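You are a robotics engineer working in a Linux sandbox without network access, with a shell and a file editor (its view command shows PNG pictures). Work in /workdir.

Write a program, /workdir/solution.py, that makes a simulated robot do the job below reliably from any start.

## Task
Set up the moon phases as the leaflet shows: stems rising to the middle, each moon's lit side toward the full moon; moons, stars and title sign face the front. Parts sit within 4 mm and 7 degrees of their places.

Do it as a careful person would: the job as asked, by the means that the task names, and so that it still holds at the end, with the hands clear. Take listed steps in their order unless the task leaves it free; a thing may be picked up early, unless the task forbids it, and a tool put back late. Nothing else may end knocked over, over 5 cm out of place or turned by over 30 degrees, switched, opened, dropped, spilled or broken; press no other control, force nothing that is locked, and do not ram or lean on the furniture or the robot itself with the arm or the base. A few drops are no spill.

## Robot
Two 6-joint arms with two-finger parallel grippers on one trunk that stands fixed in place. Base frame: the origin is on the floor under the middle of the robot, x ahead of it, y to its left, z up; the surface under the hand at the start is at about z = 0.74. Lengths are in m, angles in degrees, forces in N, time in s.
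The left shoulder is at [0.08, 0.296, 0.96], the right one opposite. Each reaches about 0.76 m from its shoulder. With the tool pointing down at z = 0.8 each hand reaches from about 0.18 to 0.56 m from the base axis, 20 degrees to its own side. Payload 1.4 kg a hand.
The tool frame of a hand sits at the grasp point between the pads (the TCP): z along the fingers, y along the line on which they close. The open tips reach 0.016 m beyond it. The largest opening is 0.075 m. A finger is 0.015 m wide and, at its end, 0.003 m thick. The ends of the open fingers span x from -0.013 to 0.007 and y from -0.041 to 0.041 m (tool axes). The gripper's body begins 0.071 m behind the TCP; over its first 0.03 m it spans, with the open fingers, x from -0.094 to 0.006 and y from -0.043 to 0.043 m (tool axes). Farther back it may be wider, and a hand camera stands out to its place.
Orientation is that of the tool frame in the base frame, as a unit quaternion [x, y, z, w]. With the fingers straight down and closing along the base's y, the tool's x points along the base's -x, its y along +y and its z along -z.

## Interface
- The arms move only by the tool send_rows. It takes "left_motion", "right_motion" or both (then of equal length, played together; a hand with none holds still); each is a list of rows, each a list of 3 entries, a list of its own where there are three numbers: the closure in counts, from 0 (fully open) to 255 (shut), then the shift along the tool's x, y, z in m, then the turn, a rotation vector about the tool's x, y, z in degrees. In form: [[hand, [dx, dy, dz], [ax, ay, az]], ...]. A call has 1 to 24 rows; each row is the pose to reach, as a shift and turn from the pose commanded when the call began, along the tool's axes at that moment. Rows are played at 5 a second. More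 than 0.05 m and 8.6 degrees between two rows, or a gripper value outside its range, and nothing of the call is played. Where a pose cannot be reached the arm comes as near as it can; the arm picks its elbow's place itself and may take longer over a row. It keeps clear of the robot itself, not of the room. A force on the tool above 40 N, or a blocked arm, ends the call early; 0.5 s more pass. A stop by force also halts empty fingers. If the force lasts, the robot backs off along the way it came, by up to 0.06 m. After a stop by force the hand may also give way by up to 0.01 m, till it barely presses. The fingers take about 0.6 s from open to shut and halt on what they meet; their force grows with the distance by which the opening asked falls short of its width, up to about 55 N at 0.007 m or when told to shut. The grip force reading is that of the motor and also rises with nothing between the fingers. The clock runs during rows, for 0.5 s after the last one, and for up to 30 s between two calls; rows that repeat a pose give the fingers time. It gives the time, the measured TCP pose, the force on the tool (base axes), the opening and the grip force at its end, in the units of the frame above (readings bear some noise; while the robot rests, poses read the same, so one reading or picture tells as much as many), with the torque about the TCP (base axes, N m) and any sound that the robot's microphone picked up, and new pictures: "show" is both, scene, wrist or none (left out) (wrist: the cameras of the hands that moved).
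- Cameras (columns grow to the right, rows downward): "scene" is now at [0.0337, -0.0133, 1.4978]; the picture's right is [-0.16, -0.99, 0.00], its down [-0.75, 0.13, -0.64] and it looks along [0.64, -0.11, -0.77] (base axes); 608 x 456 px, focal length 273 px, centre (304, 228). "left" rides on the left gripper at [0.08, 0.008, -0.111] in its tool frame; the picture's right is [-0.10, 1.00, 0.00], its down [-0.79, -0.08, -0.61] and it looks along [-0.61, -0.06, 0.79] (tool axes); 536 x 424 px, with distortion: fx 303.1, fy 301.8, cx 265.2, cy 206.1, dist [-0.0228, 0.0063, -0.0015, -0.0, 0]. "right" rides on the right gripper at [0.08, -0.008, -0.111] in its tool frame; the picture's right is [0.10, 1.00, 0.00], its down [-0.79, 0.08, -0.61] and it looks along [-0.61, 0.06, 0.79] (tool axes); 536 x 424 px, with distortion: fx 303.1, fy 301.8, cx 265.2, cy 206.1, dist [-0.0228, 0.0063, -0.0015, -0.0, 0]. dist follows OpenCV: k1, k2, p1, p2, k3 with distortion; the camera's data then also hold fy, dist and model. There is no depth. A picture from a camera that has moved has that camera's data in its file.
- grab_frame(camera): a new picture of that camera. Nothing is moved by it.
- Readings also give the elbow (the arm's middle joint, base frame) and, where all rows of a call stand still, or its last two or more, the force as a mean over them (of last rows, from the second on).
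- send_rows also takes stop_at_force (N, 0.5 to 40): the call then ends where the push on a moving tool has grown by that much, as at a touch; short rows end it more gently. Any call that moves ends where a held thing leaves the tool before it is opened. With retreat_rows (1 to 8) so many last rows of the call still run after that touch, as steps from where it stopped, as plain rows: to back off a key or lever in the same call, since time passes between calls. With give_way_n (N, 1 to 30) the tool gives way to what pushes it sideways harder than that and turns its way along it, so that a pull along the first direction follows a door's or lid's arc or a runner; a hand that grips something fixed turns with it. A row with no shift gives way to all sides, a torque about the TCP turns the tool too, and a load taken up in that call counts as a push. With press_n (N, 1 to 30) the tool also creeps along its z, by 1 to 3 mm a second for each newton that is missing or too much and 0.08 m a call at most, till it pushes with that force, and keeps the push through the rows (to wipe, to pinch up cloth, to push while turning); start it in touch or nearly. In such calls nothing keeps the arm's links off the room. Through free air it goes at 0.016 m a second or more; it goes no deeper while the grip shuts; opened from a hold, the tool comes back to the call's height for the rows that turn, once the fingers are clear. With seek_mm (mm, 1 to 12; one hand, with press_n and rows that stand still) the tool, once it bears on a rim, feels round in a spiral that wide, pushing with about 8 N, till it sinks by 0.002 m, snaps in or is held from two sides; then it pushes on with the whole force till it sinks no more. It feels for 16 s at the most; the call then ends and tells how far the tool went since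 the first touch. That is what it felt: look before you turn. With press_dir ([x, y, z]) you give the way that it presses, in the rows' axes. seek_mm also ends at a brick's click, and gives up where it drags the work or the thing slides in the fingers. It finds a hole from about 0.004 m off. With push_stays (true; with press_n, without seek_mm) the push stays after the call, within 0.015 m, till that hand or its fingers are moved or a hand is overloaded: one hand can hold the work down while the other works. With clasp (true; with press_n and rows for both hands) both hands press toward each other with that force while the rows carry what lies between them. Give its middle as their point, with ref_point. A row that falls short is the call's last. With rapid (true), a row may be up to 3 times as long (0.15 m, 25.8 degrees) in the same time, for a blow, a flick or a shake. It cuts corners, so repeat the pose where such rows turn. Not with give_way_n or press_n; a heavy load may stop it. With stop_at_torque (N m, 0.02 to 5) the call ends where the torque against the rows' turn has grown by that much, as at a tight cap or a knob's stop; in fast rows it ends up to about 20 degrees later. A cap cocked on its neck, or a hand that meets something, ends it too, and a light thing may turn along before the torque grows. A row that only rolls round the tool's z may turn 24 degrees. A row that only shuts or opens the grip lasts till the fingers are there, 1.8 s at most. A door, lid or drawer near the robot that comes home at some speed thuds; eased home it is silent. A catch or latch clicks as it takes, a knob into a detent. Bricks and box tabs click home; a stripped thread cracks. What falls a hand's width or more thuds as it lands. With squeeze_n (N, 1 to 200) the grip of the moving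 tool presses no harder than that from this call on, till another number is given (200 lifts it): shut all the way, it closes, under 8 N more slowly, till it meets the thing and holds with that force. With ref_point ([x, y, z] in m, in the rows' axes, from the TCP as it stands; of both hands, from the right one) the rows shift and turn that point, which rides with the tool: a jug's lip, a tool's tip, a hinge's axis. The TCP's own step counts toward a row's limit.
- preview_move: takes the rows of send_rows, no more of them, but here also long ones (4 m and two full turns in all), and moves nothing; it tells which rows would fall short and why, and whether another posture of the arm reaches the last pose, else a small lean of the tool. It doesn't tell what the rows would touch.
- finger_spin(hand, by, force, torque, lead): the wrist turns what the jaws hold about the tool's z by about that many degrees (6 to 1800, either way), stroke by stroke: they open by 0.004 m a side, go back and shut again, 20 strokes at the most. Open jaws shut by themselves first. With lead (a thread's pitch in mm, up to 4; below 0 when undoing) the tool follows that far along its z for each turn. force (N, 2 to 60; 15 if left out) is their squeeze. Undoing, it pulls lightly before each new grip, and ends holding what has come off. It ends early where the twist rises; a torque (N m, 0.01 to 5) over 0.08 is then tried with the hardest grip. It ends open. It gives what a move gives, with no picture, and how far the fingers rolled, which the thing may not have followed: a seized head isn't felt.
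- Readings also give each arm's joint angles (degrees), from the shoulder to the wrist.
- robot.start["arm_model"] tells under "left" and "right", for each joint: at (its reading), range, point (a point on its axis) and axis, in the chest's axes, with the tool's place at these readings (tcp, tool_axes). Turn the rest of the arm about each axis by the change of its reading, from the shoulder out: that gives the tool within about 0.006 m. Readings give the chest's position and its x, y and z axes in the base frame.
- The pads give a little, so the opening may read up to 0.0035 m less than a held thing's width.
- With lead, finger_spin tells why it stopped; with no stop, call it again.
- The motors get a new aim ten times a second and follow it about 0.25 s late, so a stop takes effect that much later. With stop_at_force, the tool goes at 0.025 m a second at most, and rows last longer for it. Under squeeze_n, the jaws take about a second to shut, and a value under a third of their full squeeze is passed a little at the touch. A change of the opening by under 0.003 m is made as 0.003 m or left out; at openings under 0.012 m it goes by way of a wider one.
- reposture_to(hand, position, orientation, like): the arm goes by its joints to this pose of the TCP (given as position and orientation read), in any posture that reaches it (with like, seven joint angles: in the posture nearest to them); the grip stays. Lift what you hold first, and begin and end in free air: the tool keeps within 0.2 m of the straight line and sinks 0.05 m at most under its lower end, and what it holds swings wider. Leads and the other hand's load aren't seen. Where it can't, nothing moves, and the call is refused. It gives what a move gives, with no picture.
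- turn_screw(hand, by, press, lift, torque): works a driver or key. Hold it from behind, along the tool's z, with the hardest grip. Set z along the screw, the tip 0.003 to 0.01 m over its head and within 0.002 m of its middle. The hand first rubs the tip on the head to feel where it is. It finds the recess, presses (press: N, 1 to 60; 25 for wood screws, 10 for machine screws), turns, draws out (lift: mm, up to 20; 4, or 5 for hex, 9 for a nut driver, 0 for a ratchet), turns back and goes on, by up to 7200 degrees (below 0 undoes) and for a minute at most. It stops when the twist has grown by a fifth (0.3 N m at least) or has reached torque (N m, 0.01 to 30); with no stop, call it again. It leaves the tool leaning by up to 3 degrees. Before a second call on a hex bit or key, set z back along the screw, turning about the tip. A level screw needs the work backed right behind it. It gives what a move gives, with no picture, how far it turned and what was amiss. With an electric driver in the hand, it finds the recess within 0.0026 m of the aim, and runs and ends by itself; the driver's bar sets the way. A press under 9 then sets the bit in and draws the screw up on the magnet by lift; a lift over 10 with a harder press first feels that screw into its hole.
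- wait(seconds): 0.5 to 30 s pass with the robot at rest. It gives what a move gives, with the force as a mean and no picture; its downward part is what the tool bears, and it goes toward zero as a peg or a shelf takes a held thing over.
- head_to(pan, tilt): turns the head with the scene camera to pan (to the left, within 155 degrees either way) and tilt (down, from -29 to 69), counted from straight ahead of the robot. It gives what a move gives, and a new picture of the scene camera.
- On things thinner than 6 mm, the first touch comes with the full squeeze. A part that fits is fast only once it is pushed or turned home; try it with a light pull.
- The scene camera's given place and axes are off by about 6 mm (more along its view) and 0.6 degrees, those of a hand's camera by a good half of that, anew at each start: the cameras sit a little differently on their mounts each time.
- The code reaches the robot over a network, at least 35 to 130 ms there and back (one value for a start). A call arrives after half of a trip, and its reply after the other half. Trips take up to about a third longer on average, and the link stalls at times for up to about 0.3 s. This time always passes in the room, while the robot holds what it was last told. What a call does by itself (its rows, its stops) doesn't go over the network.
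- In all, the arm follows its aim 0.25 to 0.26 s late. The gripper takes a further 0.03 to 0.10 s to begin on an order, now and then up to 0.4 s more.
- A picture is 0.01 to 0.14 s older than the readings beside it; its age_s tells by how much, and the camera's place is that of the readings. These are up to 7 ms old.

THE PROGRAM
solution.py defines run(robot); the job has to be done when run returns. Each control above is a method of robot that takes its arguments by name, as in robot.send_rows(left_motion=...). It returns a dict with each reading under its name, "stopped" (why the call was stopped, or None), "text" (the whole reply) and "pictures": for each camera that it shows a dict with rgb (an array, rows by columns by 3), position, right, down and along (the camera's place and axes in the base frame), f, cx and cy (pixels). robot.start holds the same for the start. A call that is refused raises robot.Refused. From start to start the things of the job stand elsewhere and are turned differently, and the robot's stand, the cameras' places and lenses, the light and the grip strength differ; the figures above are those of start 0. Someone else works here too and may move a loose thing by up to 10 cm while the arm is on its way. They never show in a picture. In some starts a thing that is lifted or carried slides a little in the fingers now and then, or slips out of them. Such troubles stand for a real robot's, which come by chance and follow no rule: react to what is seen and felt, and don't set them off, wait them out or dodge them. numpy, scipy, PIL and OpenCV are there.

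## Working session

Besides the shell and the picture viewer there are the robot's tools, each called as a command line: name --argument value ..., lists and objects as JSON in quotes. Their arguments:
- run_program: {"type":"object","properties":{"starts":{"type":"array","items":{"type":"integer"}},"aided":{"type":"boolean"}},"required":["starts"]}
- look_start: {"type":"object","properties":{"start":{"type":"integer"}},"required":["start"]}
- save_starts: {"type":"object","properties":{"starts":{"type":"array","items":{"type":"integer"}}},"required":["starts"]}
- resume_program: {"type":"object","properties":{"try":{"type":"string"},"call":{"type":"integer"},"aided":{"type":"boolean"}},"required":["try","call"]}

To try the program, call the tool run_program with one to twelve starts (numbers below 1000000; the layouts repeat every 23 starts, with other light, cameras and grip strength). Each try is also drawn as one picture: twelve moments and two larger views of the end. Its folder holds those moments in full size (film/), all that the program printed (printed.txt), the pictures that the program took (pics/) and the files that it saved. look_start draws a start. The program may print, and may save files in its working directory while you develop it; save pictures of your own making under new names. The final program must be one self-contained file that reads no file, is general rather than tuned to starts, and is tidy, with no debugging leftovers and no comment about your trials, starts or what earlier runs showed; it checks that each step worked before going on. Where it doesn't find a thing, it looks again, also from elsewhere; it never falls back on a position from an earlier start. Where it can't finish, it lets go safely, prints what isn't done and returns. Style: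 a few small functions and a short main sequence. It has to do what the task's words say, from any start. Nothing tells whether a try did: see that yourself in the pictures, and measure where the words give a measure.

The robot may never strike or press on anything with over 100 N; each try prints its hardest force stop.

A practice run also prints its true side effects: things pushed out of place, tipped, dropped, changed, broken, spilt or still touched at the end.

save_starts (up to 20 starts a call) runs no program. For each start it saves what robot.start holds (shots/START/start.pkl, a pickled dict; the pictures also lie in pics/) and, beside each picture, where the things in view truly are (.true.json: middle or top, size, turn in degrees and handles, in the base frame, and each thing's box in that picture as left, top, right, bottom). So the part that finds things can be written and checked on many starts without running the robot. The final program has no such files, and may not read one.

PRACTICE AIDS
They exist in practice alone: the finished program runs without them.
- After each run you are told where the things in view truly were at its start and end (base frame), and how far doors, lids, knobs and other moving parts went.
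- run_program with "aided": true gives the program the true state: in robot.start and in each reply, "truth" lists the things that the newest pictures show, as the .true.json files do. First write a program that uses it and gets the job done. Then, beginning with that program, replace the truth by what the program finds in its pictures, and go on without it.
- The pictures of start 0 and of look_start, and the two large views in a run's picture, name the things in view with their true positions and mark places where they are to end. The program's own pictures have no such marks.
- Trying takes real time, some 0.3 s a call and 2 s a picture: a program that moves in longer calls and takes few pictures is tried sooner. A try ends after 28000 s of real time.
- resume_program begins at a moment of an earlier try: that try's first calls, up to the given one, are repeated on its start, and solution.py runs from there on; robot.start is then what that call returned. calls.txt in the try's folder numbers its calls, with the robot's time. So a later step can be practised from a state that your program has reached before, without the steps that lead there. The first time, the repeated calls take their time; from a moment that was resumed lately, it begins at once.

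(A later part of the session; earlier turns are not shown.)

```bash
cd /workdir && cat src/h_loose.py src/i_job.py
```

```text
# ---------------------------------------------------------------- parts that have fallen

def new_spots(kit, before, after, last_spot):
    """Spots where the head camera sees outlines that were not there before and that no known part explains."""
    for part in kit.parts:
        if part.known and part.on not in kit.boards[1:]:
            after = after.without(part.pose, part.solids)
    spots, square = lattice(MAP_X, MAP_Y, [TABLE + 0.012]).reshape(len(MAP_X), len(MAP_Y), 3), np.ones((3, 3))
    old, new = [sample(norm(cv2.morphologyEx(tones(shot.rgb), cv2.MORPH_GRADIENT, square), axis=2) * free,
                       shot.pixels(np.eye(4), spots)) for shot, free in ((before, 1), (after, after.free))]
    gain = cv2.GaussianBlur(np.clip(new - cv2.dilate(old, square) - 0.05, 0, 0.3), (0, 0), 0.02 / CELL)
    gain /= 1 + (norm((spots - last_spot)[..., :2], axis=2) / 0.2) ** 2
    for _ in range(3):
        spot = spots.reshape(-1, 3)[gain.argmax()]
        print("   new spot", spot * 1000, gain.max() * 1000)
        gain[norm(spots - spot, axis=2) < 0.06] = 0
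        yield spot


def glances(arm):
    """Pictures from two steps aside and from where the hand is, as far as there is room."""
    here, cloud, views = arm.pose, arm.obstacles(), []
    arm.rest_here()
    steps = [here @ turn("z", angle) @ shift(0.04, 0, -0.01) @ turn("z", -angle) for angle in range(0, 360, 30)]
    rooms = np.array([min(min(arm.room(P, arm.gap, cloud), ease(arm.side, P) / 300, 0.02)
                          for P in (T, tool_pose(arm.side, joints(arm.side, T) + SIDLE))) for T in steps + [here]])
    first = np.minimum(rooms[:-1], np.roll(rooms[:-1], 4)).argmax()
    for k in (first, (first - 4) % len(steps)):
        if rooms[k] > 0.006:
            arm.sidle(steps[k])
            views.append(arm.look())
    (arm.sidle if rooms[-1] > 0.004 else arm.glide)(here)
    return views + [arm.look()]


def showing(arm, part, views):
    """The pictures without the hands and the other parts; of brass parts only edges next to brass count."""
    for shot in views:
        shot = arm.past_parts(shot, part).without(shot.camera @ inv(arm.mount), finger_corners(arm.opening) + BODY[:1])
        yield by_brass(shot, arm.wood) if isinstance(part, (Stem, Sign)) else shot


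def pin_down(views, part, model, T, reach, wobble):
    """The pose of a part that lies within reach and about wobble degrees of T, and the share of it that is seen there."""
    centre, spread = put(T, [0, 0, part.middle]), wobble * np.array([1, 1, 1 if part.period else 0.01])
    turns = np.random.default_rng(0).normal(0, np.radians(spread), (60, 3))
    attitudes = [shift(*-centre) @ T @ shift(z=part.middle) @ nudge([0, 0, 0, *step]) @ shift(z=-part.middle) for step in turns]
    starts = hunt(views, model, centre, attitudes, lattice(*[span(-reach, reach, 0.0015)] * 3))[:3]
    return max([fit(views, model, M, [0.004] * 3 + [*spread], (4, 3, 2, 2)) for M in starts], key=lambda found: found[1])


def at_rest(kit, part, T, eye):
    """The pose near T along the line of sight in which the part just touches the table or a board."""
    sight, options = put(T, [0, 0, part.middle]) - eye, []
    for along in span(-0.02, 0.02, 0.0005):
        M = shift(*along * sight / norm(sight)) @ T
        points = put(M, np.vstack(part.solids + [part.points]))
        floor = [board.size[2] * (abs(put(inv(board.pose), points)[:, :2]) < np.array(board.size[:2]) / 2 - 0.002).all(1)
                 for board in kit.boards]
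        options.append((abs((points[:, 2] - TABLE - np.max(floor, 0)).min()) + abs(along) / 4, M))
    return min(options, key=lambda option: option[0])[1]


def resting_pose(kit, part, views, seen, quality):
    """How a part that was seen rests: flat, if that fits the pictures about as well, else as it was seen."""
    eye, middle = views[-1].camera[:3, 3], shift(z=part.middle)
    flat = (upright(*(seen @ middle)[:3, 3], np.degrees(np.arctan2(seen[0, 2], -seen[1, 2])))
            @ turn("x", 90) @ turn("z", 180 * (seen[2, 1] < 0)) @ inv(middle))
    flat, flat_quality = fit(views, part.edges, at_rest(kit, part, flat, eye), [0.004, 0.001, 0.004, 0.3, 4, 0.01], (4, 3, 2, 2))
    print("   flat", flat_quality)
    T = at_rest(kit, part, flat if flat_quality > quality - 0.08 else seen, eye)
    if isinstance(part, Sign):
        flips = [np.diag([x, y, x * y, 1]) for x in (1, -1) for y in (1, -1)]
        T = min([T @ middle @ flip @ inv(middle) for flip in flips], key=lambda M: norm(between(part.last_seen, M)[3:]))
    return T


def locate_near(arm, spot):
    """Corrects the arm's pose by the board nearest to a spot, if that can be seen."""
    with suppress(Setback):
        arm.locate(min(arm.kit.boards, key=lambda board: norm(put(board.pose, board.points) - spot, axis=1).min()))


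def find_near(arm, part, spot, heading):
    """Looks for a part round a spot, in a seat, lying or leaning; notes where it is, if it is there."""
    arm.other.park()
    look_from(arm, spot, bearing(arm, spot) + heading, 0, 0.25)
    locate_near(arm, spot)
    views, middle = list(showing(arm, part, glances(arm))), shift(z=part.middle)
    uprights = [turn("z", yaw) @ inv(middle) for yaw in range(0, 360, 6)]
    fallen = [turn("z", 360 * a) @ turn("x", 90 * b ** 3) @ turn("z", 360 * c) @ turn("x", 90 if d < 0.5 else -90) @ inv(middle)
              for a, b, c, d in np.random.default_rng(0).random((1200, 4))]
    shifts = lattice(*[span(-0.055, 0.055, 0.0018)] * 2, span(-0.016, 0.044, 0.004))
    starts = hunt(views, part.edges, np.r_[spot[:2], TABLE + 0.02], fallen + uprights, shifts)[:30:5]
    for board, local in part.seats:
        starts += hunt(views, part.edges, (board.pose @ local @ middle)[:3, 3], uprights, lattice(*[(-0.002, 0, 0.002)] * 3))[:1]
    seen, quality = max([pin_down(views, part, part.edges, T, 0.008, 4) for T in starts], key=lambda found: found[1])
    print("   found", part.name, quality, put(seen, [0, 0, part.middle]) * 1000, lean_of(seen))
    if quality > 0.55:
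        for board, local in part.seats:
            if norm((seen @ middle - board.pose @ local @ middle)[:3, 3]) < 0.004 and abs(seen[2, 2]) > 0.985:
                yaw = yaw_of(part.last_seen) + wrap(yaw_of(seen) - yaw_of(part.last_seen), 180)
                part.on, part.local = board, upright(*local[:3, 3], yaw - yaw_of(board.pose))
                return
        part.local = resting_pose(arm.kit, part, views, seen, quality)
        print("   at rest", put(part.local, [0, 0, part.middle]) * 1000, lean_of(part.local))


FINGER_POINTS = np.vstack([P[(P @ faces[:, :3].T + faces[:, 3]).max(1) < 0.001] for piece, faces in zip(FINGER, FINGER_FACES)
                           for P in [lattice(*[span(a, b, 0.005) for a, b in zip(piece.min(0), piece.max(0))])]])
TIP_POINTS = np.array([(x, y, 16 - 32 * k) for k in span(0, 1, 0.05) for x in span(7, -4 - 29 * k, 6) for y in (0, 3 + 5 * k)]) / 1000


def tip_room(kit, T, gap):
    """The distance from the fingertips to the nearest board."""
    points = put(T, np.vstack([(TIP_POINTS + [0, gap / 2, 0]) * [1, side, 1] for side in (1, -1)]))
    return min((abs(put(inv(board.pose), points)) - np.array(board.size) * [0.5, 0.5, 1]).max(1).min() for board in kit.boards)


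def takeovers(taker, part, hold, hold_width):
    """The grips, the best first, with which a hand can take a part from the other one's hold and set it in its place."""
    kit, aloft, options = taker.kit, shift(z=1.5), []
    fingers = [(FINGER_POINTS + [0, hold_width / 2, 0]) * [1, side, 1] for side in (1, -1)]
    giver = put(aloft @ hold, np.vstack(fingers + [BODY_POINTS]))
    there = near(kit.cloud(part, part.stem), kit.stand.pose @ part.place)
    for grip, width in part.grips:
        placing = place_options(taker, part, grip, width, there)[0]
        for yaw in range(0, 360, 30) if part.period == 0 else [0]:
            T = aloft @ turn("z", yaw) @ grip
            room = min(clearance(P, width + 3 * SPARE, giver) for P in way_in(T)) if placing > -0.5 else 0
            if room > 0.006:
                hidden = blindness(taker, T @ shift(z=-0.03), put(T, [0, 0, 0.01]), giver)
                options.append((placing + min(room, 0.02) / 0.02 - min(hidden, 1) - 5 * width, yaw, grip, width))
    return sorted(options, key=lambda option: -option[0])


def plan_retrieval(arms, part):
    """The arm and grip that take a loose part, and whether it then has to be passed to the other hand."""
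    kit, options = arms[0].kit, []
    cloud, ends = near(kit.cloud(), part.pose), [np.eye(4), shift(z=2 * part.middle) @ turn("x", 180)]
    there = near(kit.cloud(part, part.stem), kit.stand.pose @ part.place)
    poses = [part.pose @ end for end in ends[:1 + isinstance(part, Stem)]]
    direct = [(P @ turn("z", yaw), grip, width, False) for P in poses for grip, width in part.grips
              for yaw in (range(0, 360, 20) if part.period == 0 else [0])]
    for arm, (P, grip, width, passing) in itertools.product(arms, direct + [(P, *g, True) for P in poses for g in part.passing_grips]):
        T = P @ grip
        if T[2, 2] < -0.5:
            raised = shift(z=0.007 * passing) @ T
            score = min(comfort(arm, way_in(raised) + [shift(z=0.04) @ T], width + 1.5 * SPARE, cloud), 0.8)
            if score > 0.3:
                score = min([score] + [tip_room(kit, M, width + 1.5 * SPARE) / 0.009 for M in way_in(raised)])
            if score > 0.3:
                hidden = min(blindness(arm, T @ shift(z=-0.03), put(T, [0, 0, 0.008]), near(kit.cloud(part), T)), 1)
                options.append((score - 0.3 * hidden - abs(T[2, 1]) - 0.2 * passing, arm, P, grip, width, passing))
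    for _, arm, P, grip, width, passing in sorted(options, key=lambda option: -option[0])[:60:2]:
        if takeovers(arm.other, part, grip, width) if passing else place_options(arm, part, grip, width, there)[0] > -0.3:
            return arm, P, grip, width, passing
    raise Blocked(f"no grip takes the fallen {part.name}")


def plan_push(arms, part):
    """The arm, the pose of its shut fingers and the stroke that push a part into the open."""
    kit, points, options = arms[0].kit, put(part.pose, part.points), []
    cloud = near(kit.cloud(part), part.pose, 0.4)
    floor = put(part.pose, np.vstack(part.solids))[:, 2].min()
    low, walls = points[points[:, 2] < floor + 0.012], np.vstack([cloud[cloud[:, 2] > floor + 0.006, :2], [(0, 0)]])
    for heading in range(0, 360, 15):
        way, across = turn("z", heading)[:3, :2].T
        free = [cdist((points + way * k)[:, :2], walls).min() for k in (0, 0.012, 0.024, 0.036)]
        gain = min(free[-1], 0.025) / 0.025 + way[:2] @ ([0.4, 0] - points[0, :2]) / 2
        if min(free) > min(free[0] - 0.001, 0.008):
            behind = np.r_[low[low @ way < min(low @ way) + 0.003, :2].mean(0), floor] - 0.015 * way
            for arm, aside, yaw, tilt in itertools.product(arms, (-0.004, 0, 0.004), range(0, 360, 30), (0, 20, 40)):
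                T = shift(*behind + aside * across) @ hand(yaw, tilt) @ shift(-0.0015, 0, -0.016)
                poses = way_in(shift(z=0.008) @ T) + [shift(*way * k + [0, 0, 0.008]) @ T for k in (0.015, 0.03, 0.045)]
                score = min(comfort(arm, poses, 0, cloud), 0.8)
                if score > 0.3:
                    room = min([tip_room(kit, M, 0) for M in poses] + [clearance(shift(z=0.004) @ T, 0, points) + 0.002])
                    if room > 0.002:
                        options.append((gain + min(score, room / 0.007) - 30 * abs(aside) - tilt / 200, arm, T, 0.045 * way))
    if not options:
        raise Blocked(f"no grip takes the fallen {part.name}")
    return max(options, key=lambda option: option[0])[1:]


def plan_handover(giver, part):
    """The pose in which a part is held out, and the turn, grip and width with which the other hand takes it."""
    taker, hold, cloud = giver.other, inv(part.local), giver.kit.cloud(part)
    spots = lattice((0.34, 0.39), (-0.06, 0, 0.06), (1.0, 1.06))
    poses = np.array([pose(R, spot) for R in Rotation.random(700, 0) for spot in spots])

    def easy(arm, grip):
        return np.minimum(ease(arm.side, poses @ grip), ease(arm.side, poses @ grip @ shift(z=-0.07)) + 4)
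    giving, options = easy(giver, hold), []
    for merit, yaw, grip, width in takeovers(taker, part, hold, giver.opening)[:40]:
        both = np.minimum(giving, easy(taker, turn("z", yaw) @ grip))
        options += [(merit + min(both[i], 25) / 25, poses[i], yaw, grip, width) for i in np.argsort(-both)[:3] if both[i] > 8]
    for _, P, yaw, grip, width in sorted(options, key=lambda option: -option[0]):
        hands = [(giver.side, P @ hold), (taker.side, P @ turn("z", yaw) @ grip)]
        if arm_gap(*hands) > 0.04 and min(clearance(T @ shift(z=-back), OPEN, cloud) for _, T in hands for back in (0, 0.07)) > 0.03:
            return P, yaw, grip, width
    raise Setback(f"the {part.name} cannot be passed on")


def come_near(arm, part, grip, gap):
    """Brings the hand to just short of a part that is on no board, by the sight of the part; gives the pose seen."""
    model = arm.other.view_of(part, part.pose) if part.on else part.edges
    arm.travel(standoff(arm, part.pose @ grip, gap, 0.06), gap=gap)
    if not part.on:
        locate_near(arm, part.pose[:3, 3])
    views = list(showing(arm, part, glances(arm)))
    seen, quality = pin_down(views, part, model, part.pose, *((0.024, 3) if part.on else (0.012, 1)))
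    arm.log(f"loose {quality:.2f} {len(views)}", between(part.pose, seen))
    if quality < 0.35:
        raise Missing(part)
    for back in (0.035, 0.018):
        arm.glide(seen @ grip @ shift(z=-back))
        arm.settle(seen @ grip @ shift(z=-back), [0, 0, 0], 0.001)
        closer, quality = fit(list(showing(arm, part, [arm.look()])), model, seen, [0.001] * 3 + [0.5] * 3, (6, 4, 3, 2, 2))
        arm.log(f"loose {quality:.2f}", between(seen, closer))
        seen = closer if quality > 0.4 else seen
    return seen


def take_loose(arm, part, grip, width, spare, press=0.0):
    seen = come_near(arm, part, grip, width + spare)
    arm.glide(seen @ grip, shift(z=-press) @ seen @ grip, step=0.004)
    shut_on(arm, part, width, width + spare)
    offset = between(arm.pose, seen @ grip)
    arm.log("in hand", offset)
    part.on, part.local = arm, nudge(offset * [1, 0, 1, 0, 1, 0]) @ inv(grip)


def push_free(arms, part):
    arm, start, stroke = plan_push(arms, part)
    print("push", part.name, arm.name, start[:3, 3] * 1000, stroke * 1000, start[2, :3])
    arm.other.park()
    grip = inv(part.pose) @ start
    start = come_near(arm, part, grip, 0) @ grip
    arm.glide(start, start, shift(*stroke) @ start, step=0.004)
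    arm.glide(arm.pose @ shift(z=-0.045))
    part.local = shift(*stroke * 0.7) @ part.local


def retrieve(arms, part):
    try:
        arm, part.local, grip, width, passing = plan_retrieval(arms, part)
    except Blocked:
        push_free(arms, part)
        raise Missing(part) from None
    print("retrieve", part.name, arm.name, passing, grip[:3, 3] * 1000, (part.pose @ grip)[2, :3])
    arm.other.park()
    take_loose(arm, part, grip, width, 1.5 * SPARE, 0.007 * passing)
    part.passing = passing
    arm.glide(shift(z=0.04) @ arm.pose, step=0.006)


def hand_over(giver, part):
    held_out, yaw, grip, width = plan_handover(giver, part)
    print("hand over", held_out[:3, 3], yaw, grip[:3, 3] * 1000, width, lean_of(grip @ turn("y", 180)))
    giver.other.park()
    giver.travel(held_out @ inv(part.local))
    part.local = part.local @ turn("z", yaw)
    take_loose(giver.other, part, grip, width, 3 * SPARE)
    part.passing = False
    giver.fingers(giver.opening + 2 * SPARE)
    giver.glide(giver.pose @ shift(z=-0.06))
    giver.park()


def lay_down(arm, part):
    """Lets go of a part just above a free spot of the table."""
    cloud, load, options = arm.obstacles(), put(part.local, part.points), []
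    hull = np.vstack(finger_corners(arm.opening) + BODY + [load])
    for x, y, yaw, tilt in itertools.product(span(0.24, 0.5, 0.04), span(-0.2, 0.4, 0.05), (-60, 0, 60), (0, 20)):
        T = shift(x, y * arm.side) @ hand(yaw, tilt)
        T[2, 3] = TABLE + 0.004 - put(T, hull)[:, 2].min()
        free = cdist(put(T, load), cloud).min()
        if min(ease(arm.side, T), ease(arm.side, shift(z=0.04) @ T)) > 5 and clearance(T, 0.05, cloud) > 0.0035:
            options.append((min(free, 0.08) - abs(y) / 50, T))
    arm.travel(*[shift(z=0.04) @ T for _, T in sorted(options, key=lambda option: -option[0])[:6]])
    arm.rest_here()
    arm.glide(shift(z=-0.045) @ arm.pose, step=0.005)
    part.lose()
    arm.retreat()


# ---------------------------------------------------------------- the job

class Job:
    def __init__(self, robot):
        self.robot, self.kit, self.head_error, self.first_sight = robot, Kit(), np.zeros(3), None
        self.arms = [Arm(robot, self.kit, name) for name in ("left", "right")]
        self.arms[0].other, self.arms[1].other = self.arms[::-1]

    def survey(self):
        """Maps the table with the head camera, the arms out of the way."""
        for arm in self.arms:
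            arm.park()
        for pan, tilt in ((0, 60), (15, 55), (-15, 55)):
            shot = Shot(self.robot.head_to(pan=pan, tilt=tilt)["pictures"]["scene"])
            shot.camera = shift(*self.head_error) @ shot.camera
            missing = map_table(self.kit, shot)
            if not missing:
                return shot
        raise Setback("cannot find the " + " and the ".join(board.name for board in missing))

    def calibrate(self):
        """Lets each hand find its fingers and its rack, and shifts the map to where the hands see it."""
        for arm, rack in zip(self.arms, (self.kit.moon_rack, self.kit.stem_rack)):
            spot = put(rack.pose, [0, 0, 0.02])
            for heading in (0, 30, -30):
                look_from(arm, spot, bearing(arm, spot) + heading, 5)
                if arm.find_fingers():
                    break
                print("SETBACK (fingers not found)")
            arm.wood = board_tone(arm.past_hands(arm.locate(rack, wide=True)), rack)
        self.head_error = -np.mean([arm.error[6:] for arm in self.arms], 0) * [1, 1, 0]
        for thing in self.kit.boards + [self.kit.leaflet]:
            if thing.local is not None:
                thing.local = shift(*self.head_error) @ thing.local
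        for arm in self.arms:
            arm.error[6:] += self.head_error
            arm.usual = arm.error.copy()

    def bring_stand(self):
        for _ in range(6):
            route, gain = stand_route(self.kit)
            print("route", len(route), gain, route[0][:2, 3], yaw_of(route[0]), route[-1][:2, 3], yaw_of(route[-1]))
            if gain < 1.5 or len(route) < 3:
                return
            arm, grip, count = plan_slide(self.arms, route)
            slide(arm, grip, route[:count])
            self.survey()

    def find_moons(self):
        arm, rack, views = self.arms[0], self.kit.moon_rack, []
        spot = put(rack.pose, [0, 0, 0.035])
        for heading, tilt in ((-45, 20), (0, 30), (45, 20)):
            look_from(arm, spot, bearing(arm, spot) + heading, tilt)
            views.append(arm.past_hands(arm.locate(rack)))
        name_moons(self.kit, self.kit.moons, views)

    def prepare(self):
        for step in (self.survey, self.calibrate, self.find_moons, self.survey, self.bring_stand):
            self.persist(step)
        self.first_sight = self.survey()
        for part in self.kit.parts:
            part.seats = [(part.on, part.local), (self.kit.stand, part.place)]

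    def find_part(self, part):
        """Searches where a part was last seen and where the head camera sees something new, from several sides."""
        if part.known:
            part.lose()
        last = put(part.last_seen, [0, 0, part.middle])
        news = list(new_spots(self.kit, self.first_sight, self.survey(), last))
        seats = [put(board.pose @ local, [0, 0, part.middle]) for board, local in part.seats]
        spots = [seat for seat in seats if norm(seat - last) < 0.01] + [news[0], np.r_[last[:2], TABLE + 0.02]] + news[1:]
        for heading, spot in itertools.product((0, 50, -50), spots):
            with suppress(Blocked):
                find_near(self.arms[int(spot[1] < 0)], part, spot, heading)
            if part.known:
                return
        raise Blocked(f"the {part.name} is nowhere to be seen")

    def seated(self, part):
        return part.on is self.kit.stand and part.local[2, 3] < part.place[2, 3] + 0.0035 and lean_of(part.local) < 10

    def done(self, part):
        return self.seated(part) and straight(part)

    def set_part(self, part):
        if part.on is None:
            self.find_part(part)
        if part.on is None:
            retrieve(self.arms, part)
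        elif part.on in self.kit.boards and not self.seated(part):
            pick(self.arms, part)
        if part.passing:
            hand_over(part.on, part)
        if part.on in self.arms:
            place(part.on, part)
        twist(self.arms, part)

    def build(self):
        """Sets the parts in their order. One that is blocked waits till another is set."""
        tries, waiting = dict.fromkeys(self.kit.parts, 0), []
        while True:
            ready = [part for part in self.kit.parts if not self.done(part) and tries[part] < 7 and part not in waiting
                     and (part.stem is None or self.done(part.stem))]
            if not ready:
                return
            part = ready[0]
            tries[part] += 1
            try:
                self.set_part(part)
                waiting.clear()
            except Setback as setback:
                self.recover(setback, part)
                if part.on in self.arms and tries[part] in (4, 7):
                    self.persist(lay_down, part.on, part)
                elif part.on not in self.arms and isinstance(setback, Blocked):
                    tries[part] -= part.known
                    waiting.append(part)

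    def inspect(self, aside):
        """Looks at the stand from four places and measures what is on it; a part that is not seen there is lost."""
        stand, views, maps = self.kit.stand, [], []
        for arm in self.arms:
            arm.other.park()
            for along, heading in ((-0.02, -5), (0.08, -35)):
                look_from(arm, put(stand.pose, [-along * arm.side, 0, 0.11]), yaw_of(stand.pose) + 90 + heading * arm.side + aside, 20)
                views.append(arm.past_hands(arm.locate(stand)))
                maps.append(colour_maps(views[-1], arm.wood))
        self.arms[1].park()
        crowned = [moon.stem for moon in self.kit.moons if moon.on is stand]
        for part in self.kit.parts:
            if part.on is stand and part not in crowned:
                try:
                    measure_standing(self.arms[0], part, views, loosely=True)
                    self.arms[0].log("final " + part.name, between(part.place, part.local))
                    print("      ", true_error(self.kit, part), "off", off_place(part) * 1000)
                except Missing:
                    print("SETBACK missing at the end", part.name)
                    part.lose()
        for moon in self.kit.moons:
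            if moon.on is stand and lit_side_wrong(moon, views, maps):
                print("SETBACK lit side wrong", moon.name)
                moon.local = moon.local @ turn("z", 180)

    def recover(self, setback, part=None):
        """Draws back, notes what has gone missing and maps the table anew."""
        print("SETBACK", setback)
        if isinstance(setback, Missing) and setback.part is part and part.on not in self.arms:
            part.lose()
        for last in (False, False, True):
            for arm in self.arms:
                arm.retreat()
                arm.error = arm.usual.copy()
            with suppress(*[] if last else [Setback]):
                return self.survey()

    def persist(self, step, *args):
        for _ in range(3):
            try:
                return step(*args)
            except Setback as setback:
                self.recover(setback)
        return step(*args)

    def withdraw(self):
        """Puts down what a hand still holds and takes both hands clear."""
        for arm in self.arms:
            if arm.held:
                with suppress(Setback):
                    lay_down(arm, arm.held)
        for arm in self.arms:
            with suppress(Setback):
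                arm.park()

    def undone(self):
        return [part.name for part in self.kit.parts if not self.done(part)]


def run(robot):
    job = Job(robot)
    try:
        job.prepare()
        for aside in (0, 25, -25):
            job.build()
            job.persist(job.inspect, aside)
            if not job.undone():
                break
    except Setback as setback:
        print("Gave up:", setback)
    job.withdraw()
    if job.undone():
        print("Not done:", ", ".join(job.undone()))
```

```bash
cd /workdir && cat src/b_vision.py; cat dev/sol_whole.py dev/res.sh dev/lg.sh dev/build.py; ls dev
```

```text
# ---------------------------------------------------------------- pictures and edge models

class Shot:
    """A picture with its camera's pose. free marks the pixels that nothing known hides, likely those where edges count."""

    def __init__(self, picture):
        axes = np.c_[picture["right"], picture["down"], picture["along"]]
        self.camera = pose(Rotation.from_matrix(axes), picture["position"])
        self.focal = np.array([picture["f"], picture.get("fy", picture["f"])])
        self.centre = np.array([picture["cx"], picture["cy"]])
        self.lens = picture.get("dist", np.zeros(5))
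        self.rgb = cv2.GaussianBlur(picture["rgb"].astype(np.float32), (0, 0), 0.7)
        self.free = np.pad(np.ones(np.array(self.rgb.shape[:2]) - 6, np.uint8), 3)
        self.likely = np.ones(self.free.shape, np.float32)

    def changed(self, **changes):
        other = object.__new__(Shot)
        other.__dict__.update(self.__dict__, **changes)
        return other

    def pixels(self, T, points):
        X = put(inv(self.camera) @ T, points)
        u = X[..., :2] / np.maximum(X[..., 2:], 0.01)
        x, y, r = u[..., :1], u[..., 1:], np.minimum((u * u).sum(-1, keepdims=True), 4)
        k1, k2, p1, p2 = self.lens[:4]
        skew = np.concatenate([2 * p1 * x * y + p2 * (r + 2 * x * x), p1 * (r + 2 * y * y) + 2 * p2 * x * y], -1)
        return np.clip((u * (1 + k1 * r + k2 * r * r) + skew) * self.focal + self.centre, -5000, 5000)

    def eye(self, T):
        return (inv(T) @ self.camera)[:3, 3]

    def without(self, T, solids):
        """The same picture with the outlines of convex solids hidden."""
        other = self.changed(free=self.free.copy())
        for solid in solids:
            if put(inv(self.camera) @ T, solid)[:, 2].min() < 0.005:
                continue
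            outline = cv2.convexHull(self.pixels(T, solid).round().astype(np.int32))
            cv2.fillConvexPoly(other.free, outline, 0)
            cv2.polylines(other.free, [outline], True, 0, 6)
        return other


def sample(image, pixels):
    rows = pixels.astype(np.float32).reshape(len(pixels), -1, 2)
    return cv2.remap(image, rows, None, cv2.INTER_LINEAR).reshape(pixels.shape[:-1] + image.shape[2:])


def tones(rgb):
    """Lightness and two colour ratios that do not change with shade: green to red and blue to green."""
    log = np.log(rgb + 8)
    return np.stack([log.mean(-1), log[..., 1] - log[..., 0], log[..., 2] - log[..., 1]], -1)


def line(a, b, step=0.003):
    """Edge points, each a position and a direction."""
    a, b = np.array(a, float), np.array(b, float)
    count = max(2, round(norm(b - a) / step))
    return np.c_[a + np.outer((np.arange(count) + 0.5) / count, b - a), np.tile((b - a) / norm(b - a), (count, 1))]


def arc(centre, radius, degrees, u=(1, 0, 0), v=(0, 1, 0)):
    c, s = np.cos(np.radians(degrees))[:, None], np.sin(np.radians(degrees))[:, None]
    return np.c_[centre + radius * (c * u + s * v), c * v - s * u]


def hole(x, y, z, radius):
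    return arc(np.array([x, y, z]), radius, np.arange(0, 360, 30))


def box(eye, size, step=0.005):
    """The visible edges of a box that stands on z = 0, but for the foot of a face that is seen edge on."""
    x, y, z = size[0] / 2, size[1] / 2, size[2]
    corners, ahead = [(-x, -y), (x, -y), (x, y), (-x, y)], [-y - eye[1], eye[0] - x, eye[1] - y, -x - eye[0]]
    edges = []
    for i in range(4):
        a, b = corners[i], corners[(i + 1) % 4]
        spacing = step * (norm(np.subtract(a, b)) / 0.15) ** 0.5
        foot = line([*a, 0], [*b, 0], spacing)
        apart = z * ahead[i] / np.hypot(ahead[i], eye[2]) / norm(foot[:, :3] - eye, axis=1)
        edges += [line([*a, z], [*b, z], spacing), foot[apart > 0.015]]
        if max(ahead[i], ahead[i - 1]) > 0:
            edges.append(line([*a, 0], [*a, z], step))
    return np.vstack(edges)


def rod(eye, radius, low, high, foot=False, top=False, step=0.003):
    """The outline of a cylinder round z."""
    near = np.r_[eye[:2], 0] / norm(eye[:2])
    across, k = np.cross([0, 0, 1], near), min(radius / norm(eye[:2]), 1)
    sides = [radius * (k * near + sign * np.sqrt(1 - k * k) * across) for sign in (1, -1)]
    edges = [line(side + [0, 0, low], side + [0, 0, high], step) for side in sides]
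    if foot:
        edges.append(arc(np.array([0, 0, low]), radius, span(-50, 50, 10), near * np.sign(eye[2] - low), across))
    if top:
        edges.append(arc(np.array([0, 0, high]), radius, span(-50, 50, 20), near * np.sign(high - eye[2]), across))
    return np.vstack(edges)


def moved(T, edges):
    return np.c_[put(T, edges[:, :3]), edges[:, 3:] @ T[:3, :3].T]


def in_sight(points, eye, solids):
    """Which points have no solid, given as its pose and its faces, in their line of sight."""
    keep = np.ones(len(points), bool)
    for T, faces in solids:
        normals = faces[:, :3] @ T[:3, :3].T
        start = normals @ (eye - T[:3, 3]) + faces[:, 3]
        rate = (points - eye) @ normals.T + 1e-12
        cross = -start / rate
        keep &= np.where(rate < 0, cross, 0).max(1) > np.where(rate > 0, cross, 1).min(1).clip(max=0.995)
    return keep


def unhidden(edges, eye, solids):
    keep = in_sight(edges[:, :3], eye, solids)
    return edges[keep] if keep.any() else edges[:1]


def edge_pixels(shot, T, edges):
    at = shot.pixels(T, edges[:, :3])
    along = shot.pixels(T, edges[:, :3] + 1e-4 * edges[:, 3:]) - at
    along /= norm(along, axis=1, keepdims=True) + 1e-12
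    return at, along, np.c_[-along[:, 1], along[:, 0]]


def find_edges(shot, T, edges, reach):
    """For each model point the picture's edge next to it: its pixel, normal and weight, and what is in view."""
    at, along, across = edge_pixels(shot, T, edges)
    offsets = span(-reach - 1.5, reach + 1.5, 0.5)
    strip = at[:, None] + offsets[:, None] * across[:, None]
    profile = sum(sample(shot.rgb, strip + k * along[:, None]) for k in (-1.2, 0, 1.2)) / 3
    slope = norm((profile[:, 4:] - profile[:, :-4]) / (profile.mean(1, keepdims=True) + 12), axis=2) / 2
    offsets, middle = offsets[3:-3], slope[:, 1:-1]
    peaks = (middle >= slope[:, :-2]) & (middle > slope[:, 2:]) & (sample(shot.likely, strip[:, 3:-3]) > 0.5)
    merit = peaks * np.minimum(middle, 0.25) * np.exp(-(offsets / reach) ** 2)
    rows, best = np.arange(len(edges)), merit.argmax(1)
    a, b, c = (slope[rows, best + k] for k in range(3))
    offset = offsets[best] + np.clip(0.25 * (a - c) / np.minimum(a - 2 * b + c, -1e-9), -0.5, 0.5)
    in_view = sample(shot.free, at[:, None])[:, 0] > 0
    weight = in_view * (merit.max(1) > 0) * np.clip((b - 0.025) / 0.06, 0, 1)
    return at + offset[:, None] * across, across, weight, in_view


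def adjust(terms, spread, x, expected=0, reaches=(8, 5, 3, 2, 2)):
    """Refines shifts and turns x, off by about spread (m and degrees), till edge models lie on their pictures.

    A term is a picture, a model and the model's pose as a function of x. Also gives, for each term, how many
    of its points lie on edges and how many are in view.
    """
    stiffness = np.diag(2 / (spread * np.resize(np.repeat([1, np.pi / 180], 3), len(x))) ** 2)
    for reach in reaches:
        edges = [model(shot.eye(placed(x))) for shot, model, placed in terms]
        found = [find_edges(shot, placed(x), e, reach) for (shot, _, placed), e in zip(terms, edges)]
        weight = np.concatenate([f[2] for f in found])

        def misses(y):
            return [((shot.pixels(placed(y), e[:, :3]) - f[0]) * f[1]).sum(1)
                    for (shot, _, placed), e, f in zip(terms, edges, found)]
        miss = np.concatenate(misses(x))
        J = np.stack([np.concatenate(misses(x + step)) - miss for step in np.eye(len(x)) * 1e-5], 1) / 1e-5
        for _ in range(4):
            w = weight / (1 + (miss / (0.4 * reach)) ** 2) ** 2
            step = -np.linalg.solve(J.T @ (J * w[:, None]) + stiffness, J.T @ (w * miss) + stiffness @ (x - expected))
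            x, miss = x + step, miss + J @ step
    return x, np.array([((f[2] * (abs(miss) < 1)).sum(), f[3].sum()) for f, miss in zip(found, misses(x))])


def share(tally):
    return tally[..., 0] / np.maximum(tally[..., 1], 16)


def fit(views, model, T, spread, reaches=(8, 5, 3, 2, 2), start=None):
    """Refines the pose T of a model in some pictures; also gives the share of it that lies on edges."""
    terms = [(shot, model, lambda x: T @ nudge(x)) for shot in views]
    x, tally = adjust(terms, spread, between(T, T if start is None else start), 0, reaches)
    return T @ nudge(x), share(tally.sum(0))


def edge_maps(shot):
    """For eight directions, how much each pixel speaks for or against an edge."""
    log = np.log(cv2.GaussianBlur(shot.rgb, (0, 0), 1.0) + 12)
    gx, gy = cv2.Sobel(log, -1, 1, 0) / 8, cv2.Sobel(log, -1, 0, 1) / 8
    maps = np.stack([norm(gx * np.cos(a) + gy * np.sin(a), axis=2) for a in np.arange(8, dtype=np.float32) * np.pi / 8])
    maps = np.clip(maps - 0.7 * np.roll(maps, 4, 0), 0, 0.07) / 0.07 * shot.likely - 0.3
    return np.stack([cv2.dilate(m, np.ones((3, 3))) for m in maps]) * shot.free


def edge_cells(shot, T, edges):
    """Where edge points fall in the edge maps: direction, row and column."""
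    at, _, across = edge_pixels(shot, T, edges)
    return np.c_[(np.arctan2(across[:, 1], across[:, 0]) * 8 / np.pi).round() % 8, at[:, ::-1].round()].astype(int)


def votes(shot, edges, poses):
    """How well the edges lie on the picture's in each of many poses."""
    maps = edge_maps(shot)
    cells = edge_cells(shot, np.eye(4), np.vstack([moved(T, edges) for T in poses])).clip(0, np.array(maps.shape) - 1)
    return maps[tuple(cells.T)].reshape(len(poses), -1).sum(1)


def slider(shot, reach):
    """A function that gives the votes for edges in a pose, for every shift in the picture of up to reach pixels."""
    maps, size = np.pad(edge_maps(shot), [(0, 0)] + [(2 * reach, 2 * reach)] * 2), 2 * reach + 1

    def slid(T, edges):
        cells, total = edge_cells(shot, T, edges) + [0, reach, reach], np.zeros((size, size), np.float32)
        inside = ((cells >= 0) & (cells < np.array(maps.shape) - [0, 2 * reach, 2 * reach])).all(1)
        for k, v, u in cells[inside]:
            total += maps[k, v:v + size, u:u + size]
        return total, inside
    return slid


def sweep(shot, model, T, reach, turns=(0,), zooms=(1,)):
    """Slides the model over the picture, up to reach pixels; gives the best pose for each turn and zoom."""
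    slid, edges, results = slider(shot, reach), model(shot.eye(T)), []
    for angle, zoom in itertools.product(turns, zooms):
        M = turn("z", angle) @ inv(shot.camera) @ T
        M[:3, 3] /= zoom
        total, inside = slid(shot.camera @ M, edges)
        if inside.any():
            slide = np.array(np.unravel_index(total.argmax(), total.shape))[::-1] - reach
            M[:2, 3] += slide / shot.focal * np.median(put(M, edges[inside, :3])[:, 2])
            results.append((total.max(), shot.camera @ M))
    return [M for _, M in sorted(results, key=lambda r: -r[0])]


def hunt(views, model, centre, attitudes, shifts):
    """Tries a model about a centre in each attitude with all shifts; gives the best pose for each, the best first."""
    offsets = [(shot.pixels(shift(*centre), shifts) - shot.pixels(np.eye(4), centre)).round().astype(int) for shot in views]
    reach, results = min(abs(np.array(offsets)).max(), 110), []
    sliders = [slider(shot, reach) for shot in views]
    cells = [(offset.clip(-reach, reach) + reach) @ [1, 2 * reach + 1] for offset in offsets]
    for attitude in attitudes:
        T, total = shift(*centre) @ attitude, 0
        for shot, slid, cell in zip(views, sliders, cells):
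            eye = shot.eye(T)
            edges = model(eye)
            broadside = norm(np.cross(edges[:, 3:], eye / norm(eye)), axis=1)
            total += slid(T, edges[np.diff(np.cumsum(broadside).round(), prepend=0) > 0])[0].take(cell)
        results.append((total.max(), shift(*shifts[total.argmax()]) @ T))
    return [T for _, T in sorted(results, key=lambda r: -r[0])]


def search(shot, model, T, spread, reach, turns=(0,), zooms=(1,)):
    """The best of the fits that start from a sweep's best results, and from either side of the best of these."""
    def merit(result):
        return result[1] - 0.002 * norm(between(T, result[0])[:3] / spread[:3]) ** 2
    best = max([fit([shot], model, T, spread, start=M) for M in [T] + sweep(shot, model, T, reach, turns, zooms)[:4]], key=merit)
    return max([best] + [fit([shot], model, T, spread, (5, 3, 2, 2), best[0] @ shift(x)) for x in (-0.008, 0.008)], key=merit)
exec(open('/workdir/dev/lib.py').read()); exec(open('/workdir/dev/hooks.py').read())
def run(robot):
    G['job']=Job(Spy(robot)); whole(G['job'])
# res.sh run call 'python statements'
d=$(ls -d /workdir/runs/$1* | head -1); f=$d/dbg/c$2.pkl; [ -n "$4" ] && f=$4
cat > /workdir/solution.py <<EOT
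exec(open('/workdir/dev/lib.py').read()); exec(open('/workdir/dev/hooks.py').read())
def run(robot):
    job=restore('$f',Spy(robot)); kit=job.kit
    $3
    whole(job,False)
EOT
# compact log: lg.sh run [from-regex]
grep -v " q 0\.[6-9]\| sink \|  opening\| slide \| held \[\| hand \[\| grasp \[\| align \|TRUE.*vs\| swing " /workdir/runs/$1*/dbg/log.txt | sed 's/  */ /g' | cut -c1-${2:-150}
import glob,re,ast,builtins,sys
src=''.join(open(f).read() for f in sorted(glob.glob('/workdir/src/*.py')))
drop=re.compile(r'^\s*(arm\.log\(|self\.arms\[0\]\.log\(|print\((?!"Gave up|"Not done)|board\.score =|self\.quality =|arms\[0\]\.merit =|if -1 < best\[0\]|chosen = way)')
out='\n'.join(l for l in src.split('\n') if not drop.match(l))
tree=ast.parse(out); open(sys.argv[1] if len(sys.argv)>1 else '/workdir/solution.py','w').write(out)
loads=[n.id for n in ast.walk(tree) if isinstance(n,ast.Name) and isinstance(n.ctx,ast.Load)]+[n.attr for n in ast.walk(tree) if isinstance(n,ast.Attribute) and isinstance(n.ctx,ast.Load)]
for f in ast.walk(tree):
    if isinstance(f,(ast.FunctionDef,ast.ClassDef)) and f.name not in loads and f.name not in('run','__init__'): print('unused def',f.name)
    if isinstance(f,ast.FunctionDef):
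        st={n.id for n in ast.walk(f) if isinstance(n,ast.Name) and isinstance(n.ctx,ast.Store)}|{a.arg for a in f.args.args}
        ld={n.id for n in ast.walk(f) if isinstance(n,ast.Name) and isinstance(n.ctx,ast.Load)}
        if st-ld-{'_','self'}: print('unused in',f.name,st-ld-{'_','self'})
stores={n.id for n in ast.walk(tree) if isinstance(n,ast.Name) and isinstance(n.ctx,ast.Store)}|{n.name for n in ast.walk(tree) if isinstance(n,(ast.FunctionDef,ast.ClassDef,ast.ExceptHandler))}|{n.arg for n in ast.walk(tree) if isinstance(n,ast.arg)}|{(n.asname or n.name) for n in ast.walk(tree) if isinstance(n,ast.alias)}
print('undefined',{n.id for n in ast.walk(tree) if isinstance(n,ast.Name)}-stores-set(dir(builtins)),'unused names',{s for s in stores if s and s not in loads}-{'_','run','__init__'})
print('unused attrs',{n.attr for n in ast.walk(tree) if isinstance(n,ast.Attribute) and isinstance(n.ctx,ast.Store)}-set(loads))
print(len(out.split('\n')),'lines; longest',max(map(len,out.split('\n'))))
__pycache__
b1.py
b2.py
b3.py
base.py
build.py
data.py
dry.py
dryall.sh
dv.py
ed.py
final_v1.py
fing.py
hooks.py
k2.py
kin.py
lg.sh
lib.py
mont.py
res.sh
rh.py
rp.py
sol_resume_moons.py
sol_sign.py
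sol_sign2.py
sol_whole.py
t1.py
t10.py
t11.py
t12.py
t13.py
t14.py
t15.py
t16.py
t17.py
t18.py
t19.py
t2.py
t20.py
t21.py
t22.py
t23.py
t24.py
t3.py
t4.py
t5.py
t6.py
t7.py
t8.py
t9.py
top.py
truth.py
vis.py
vw.py
```

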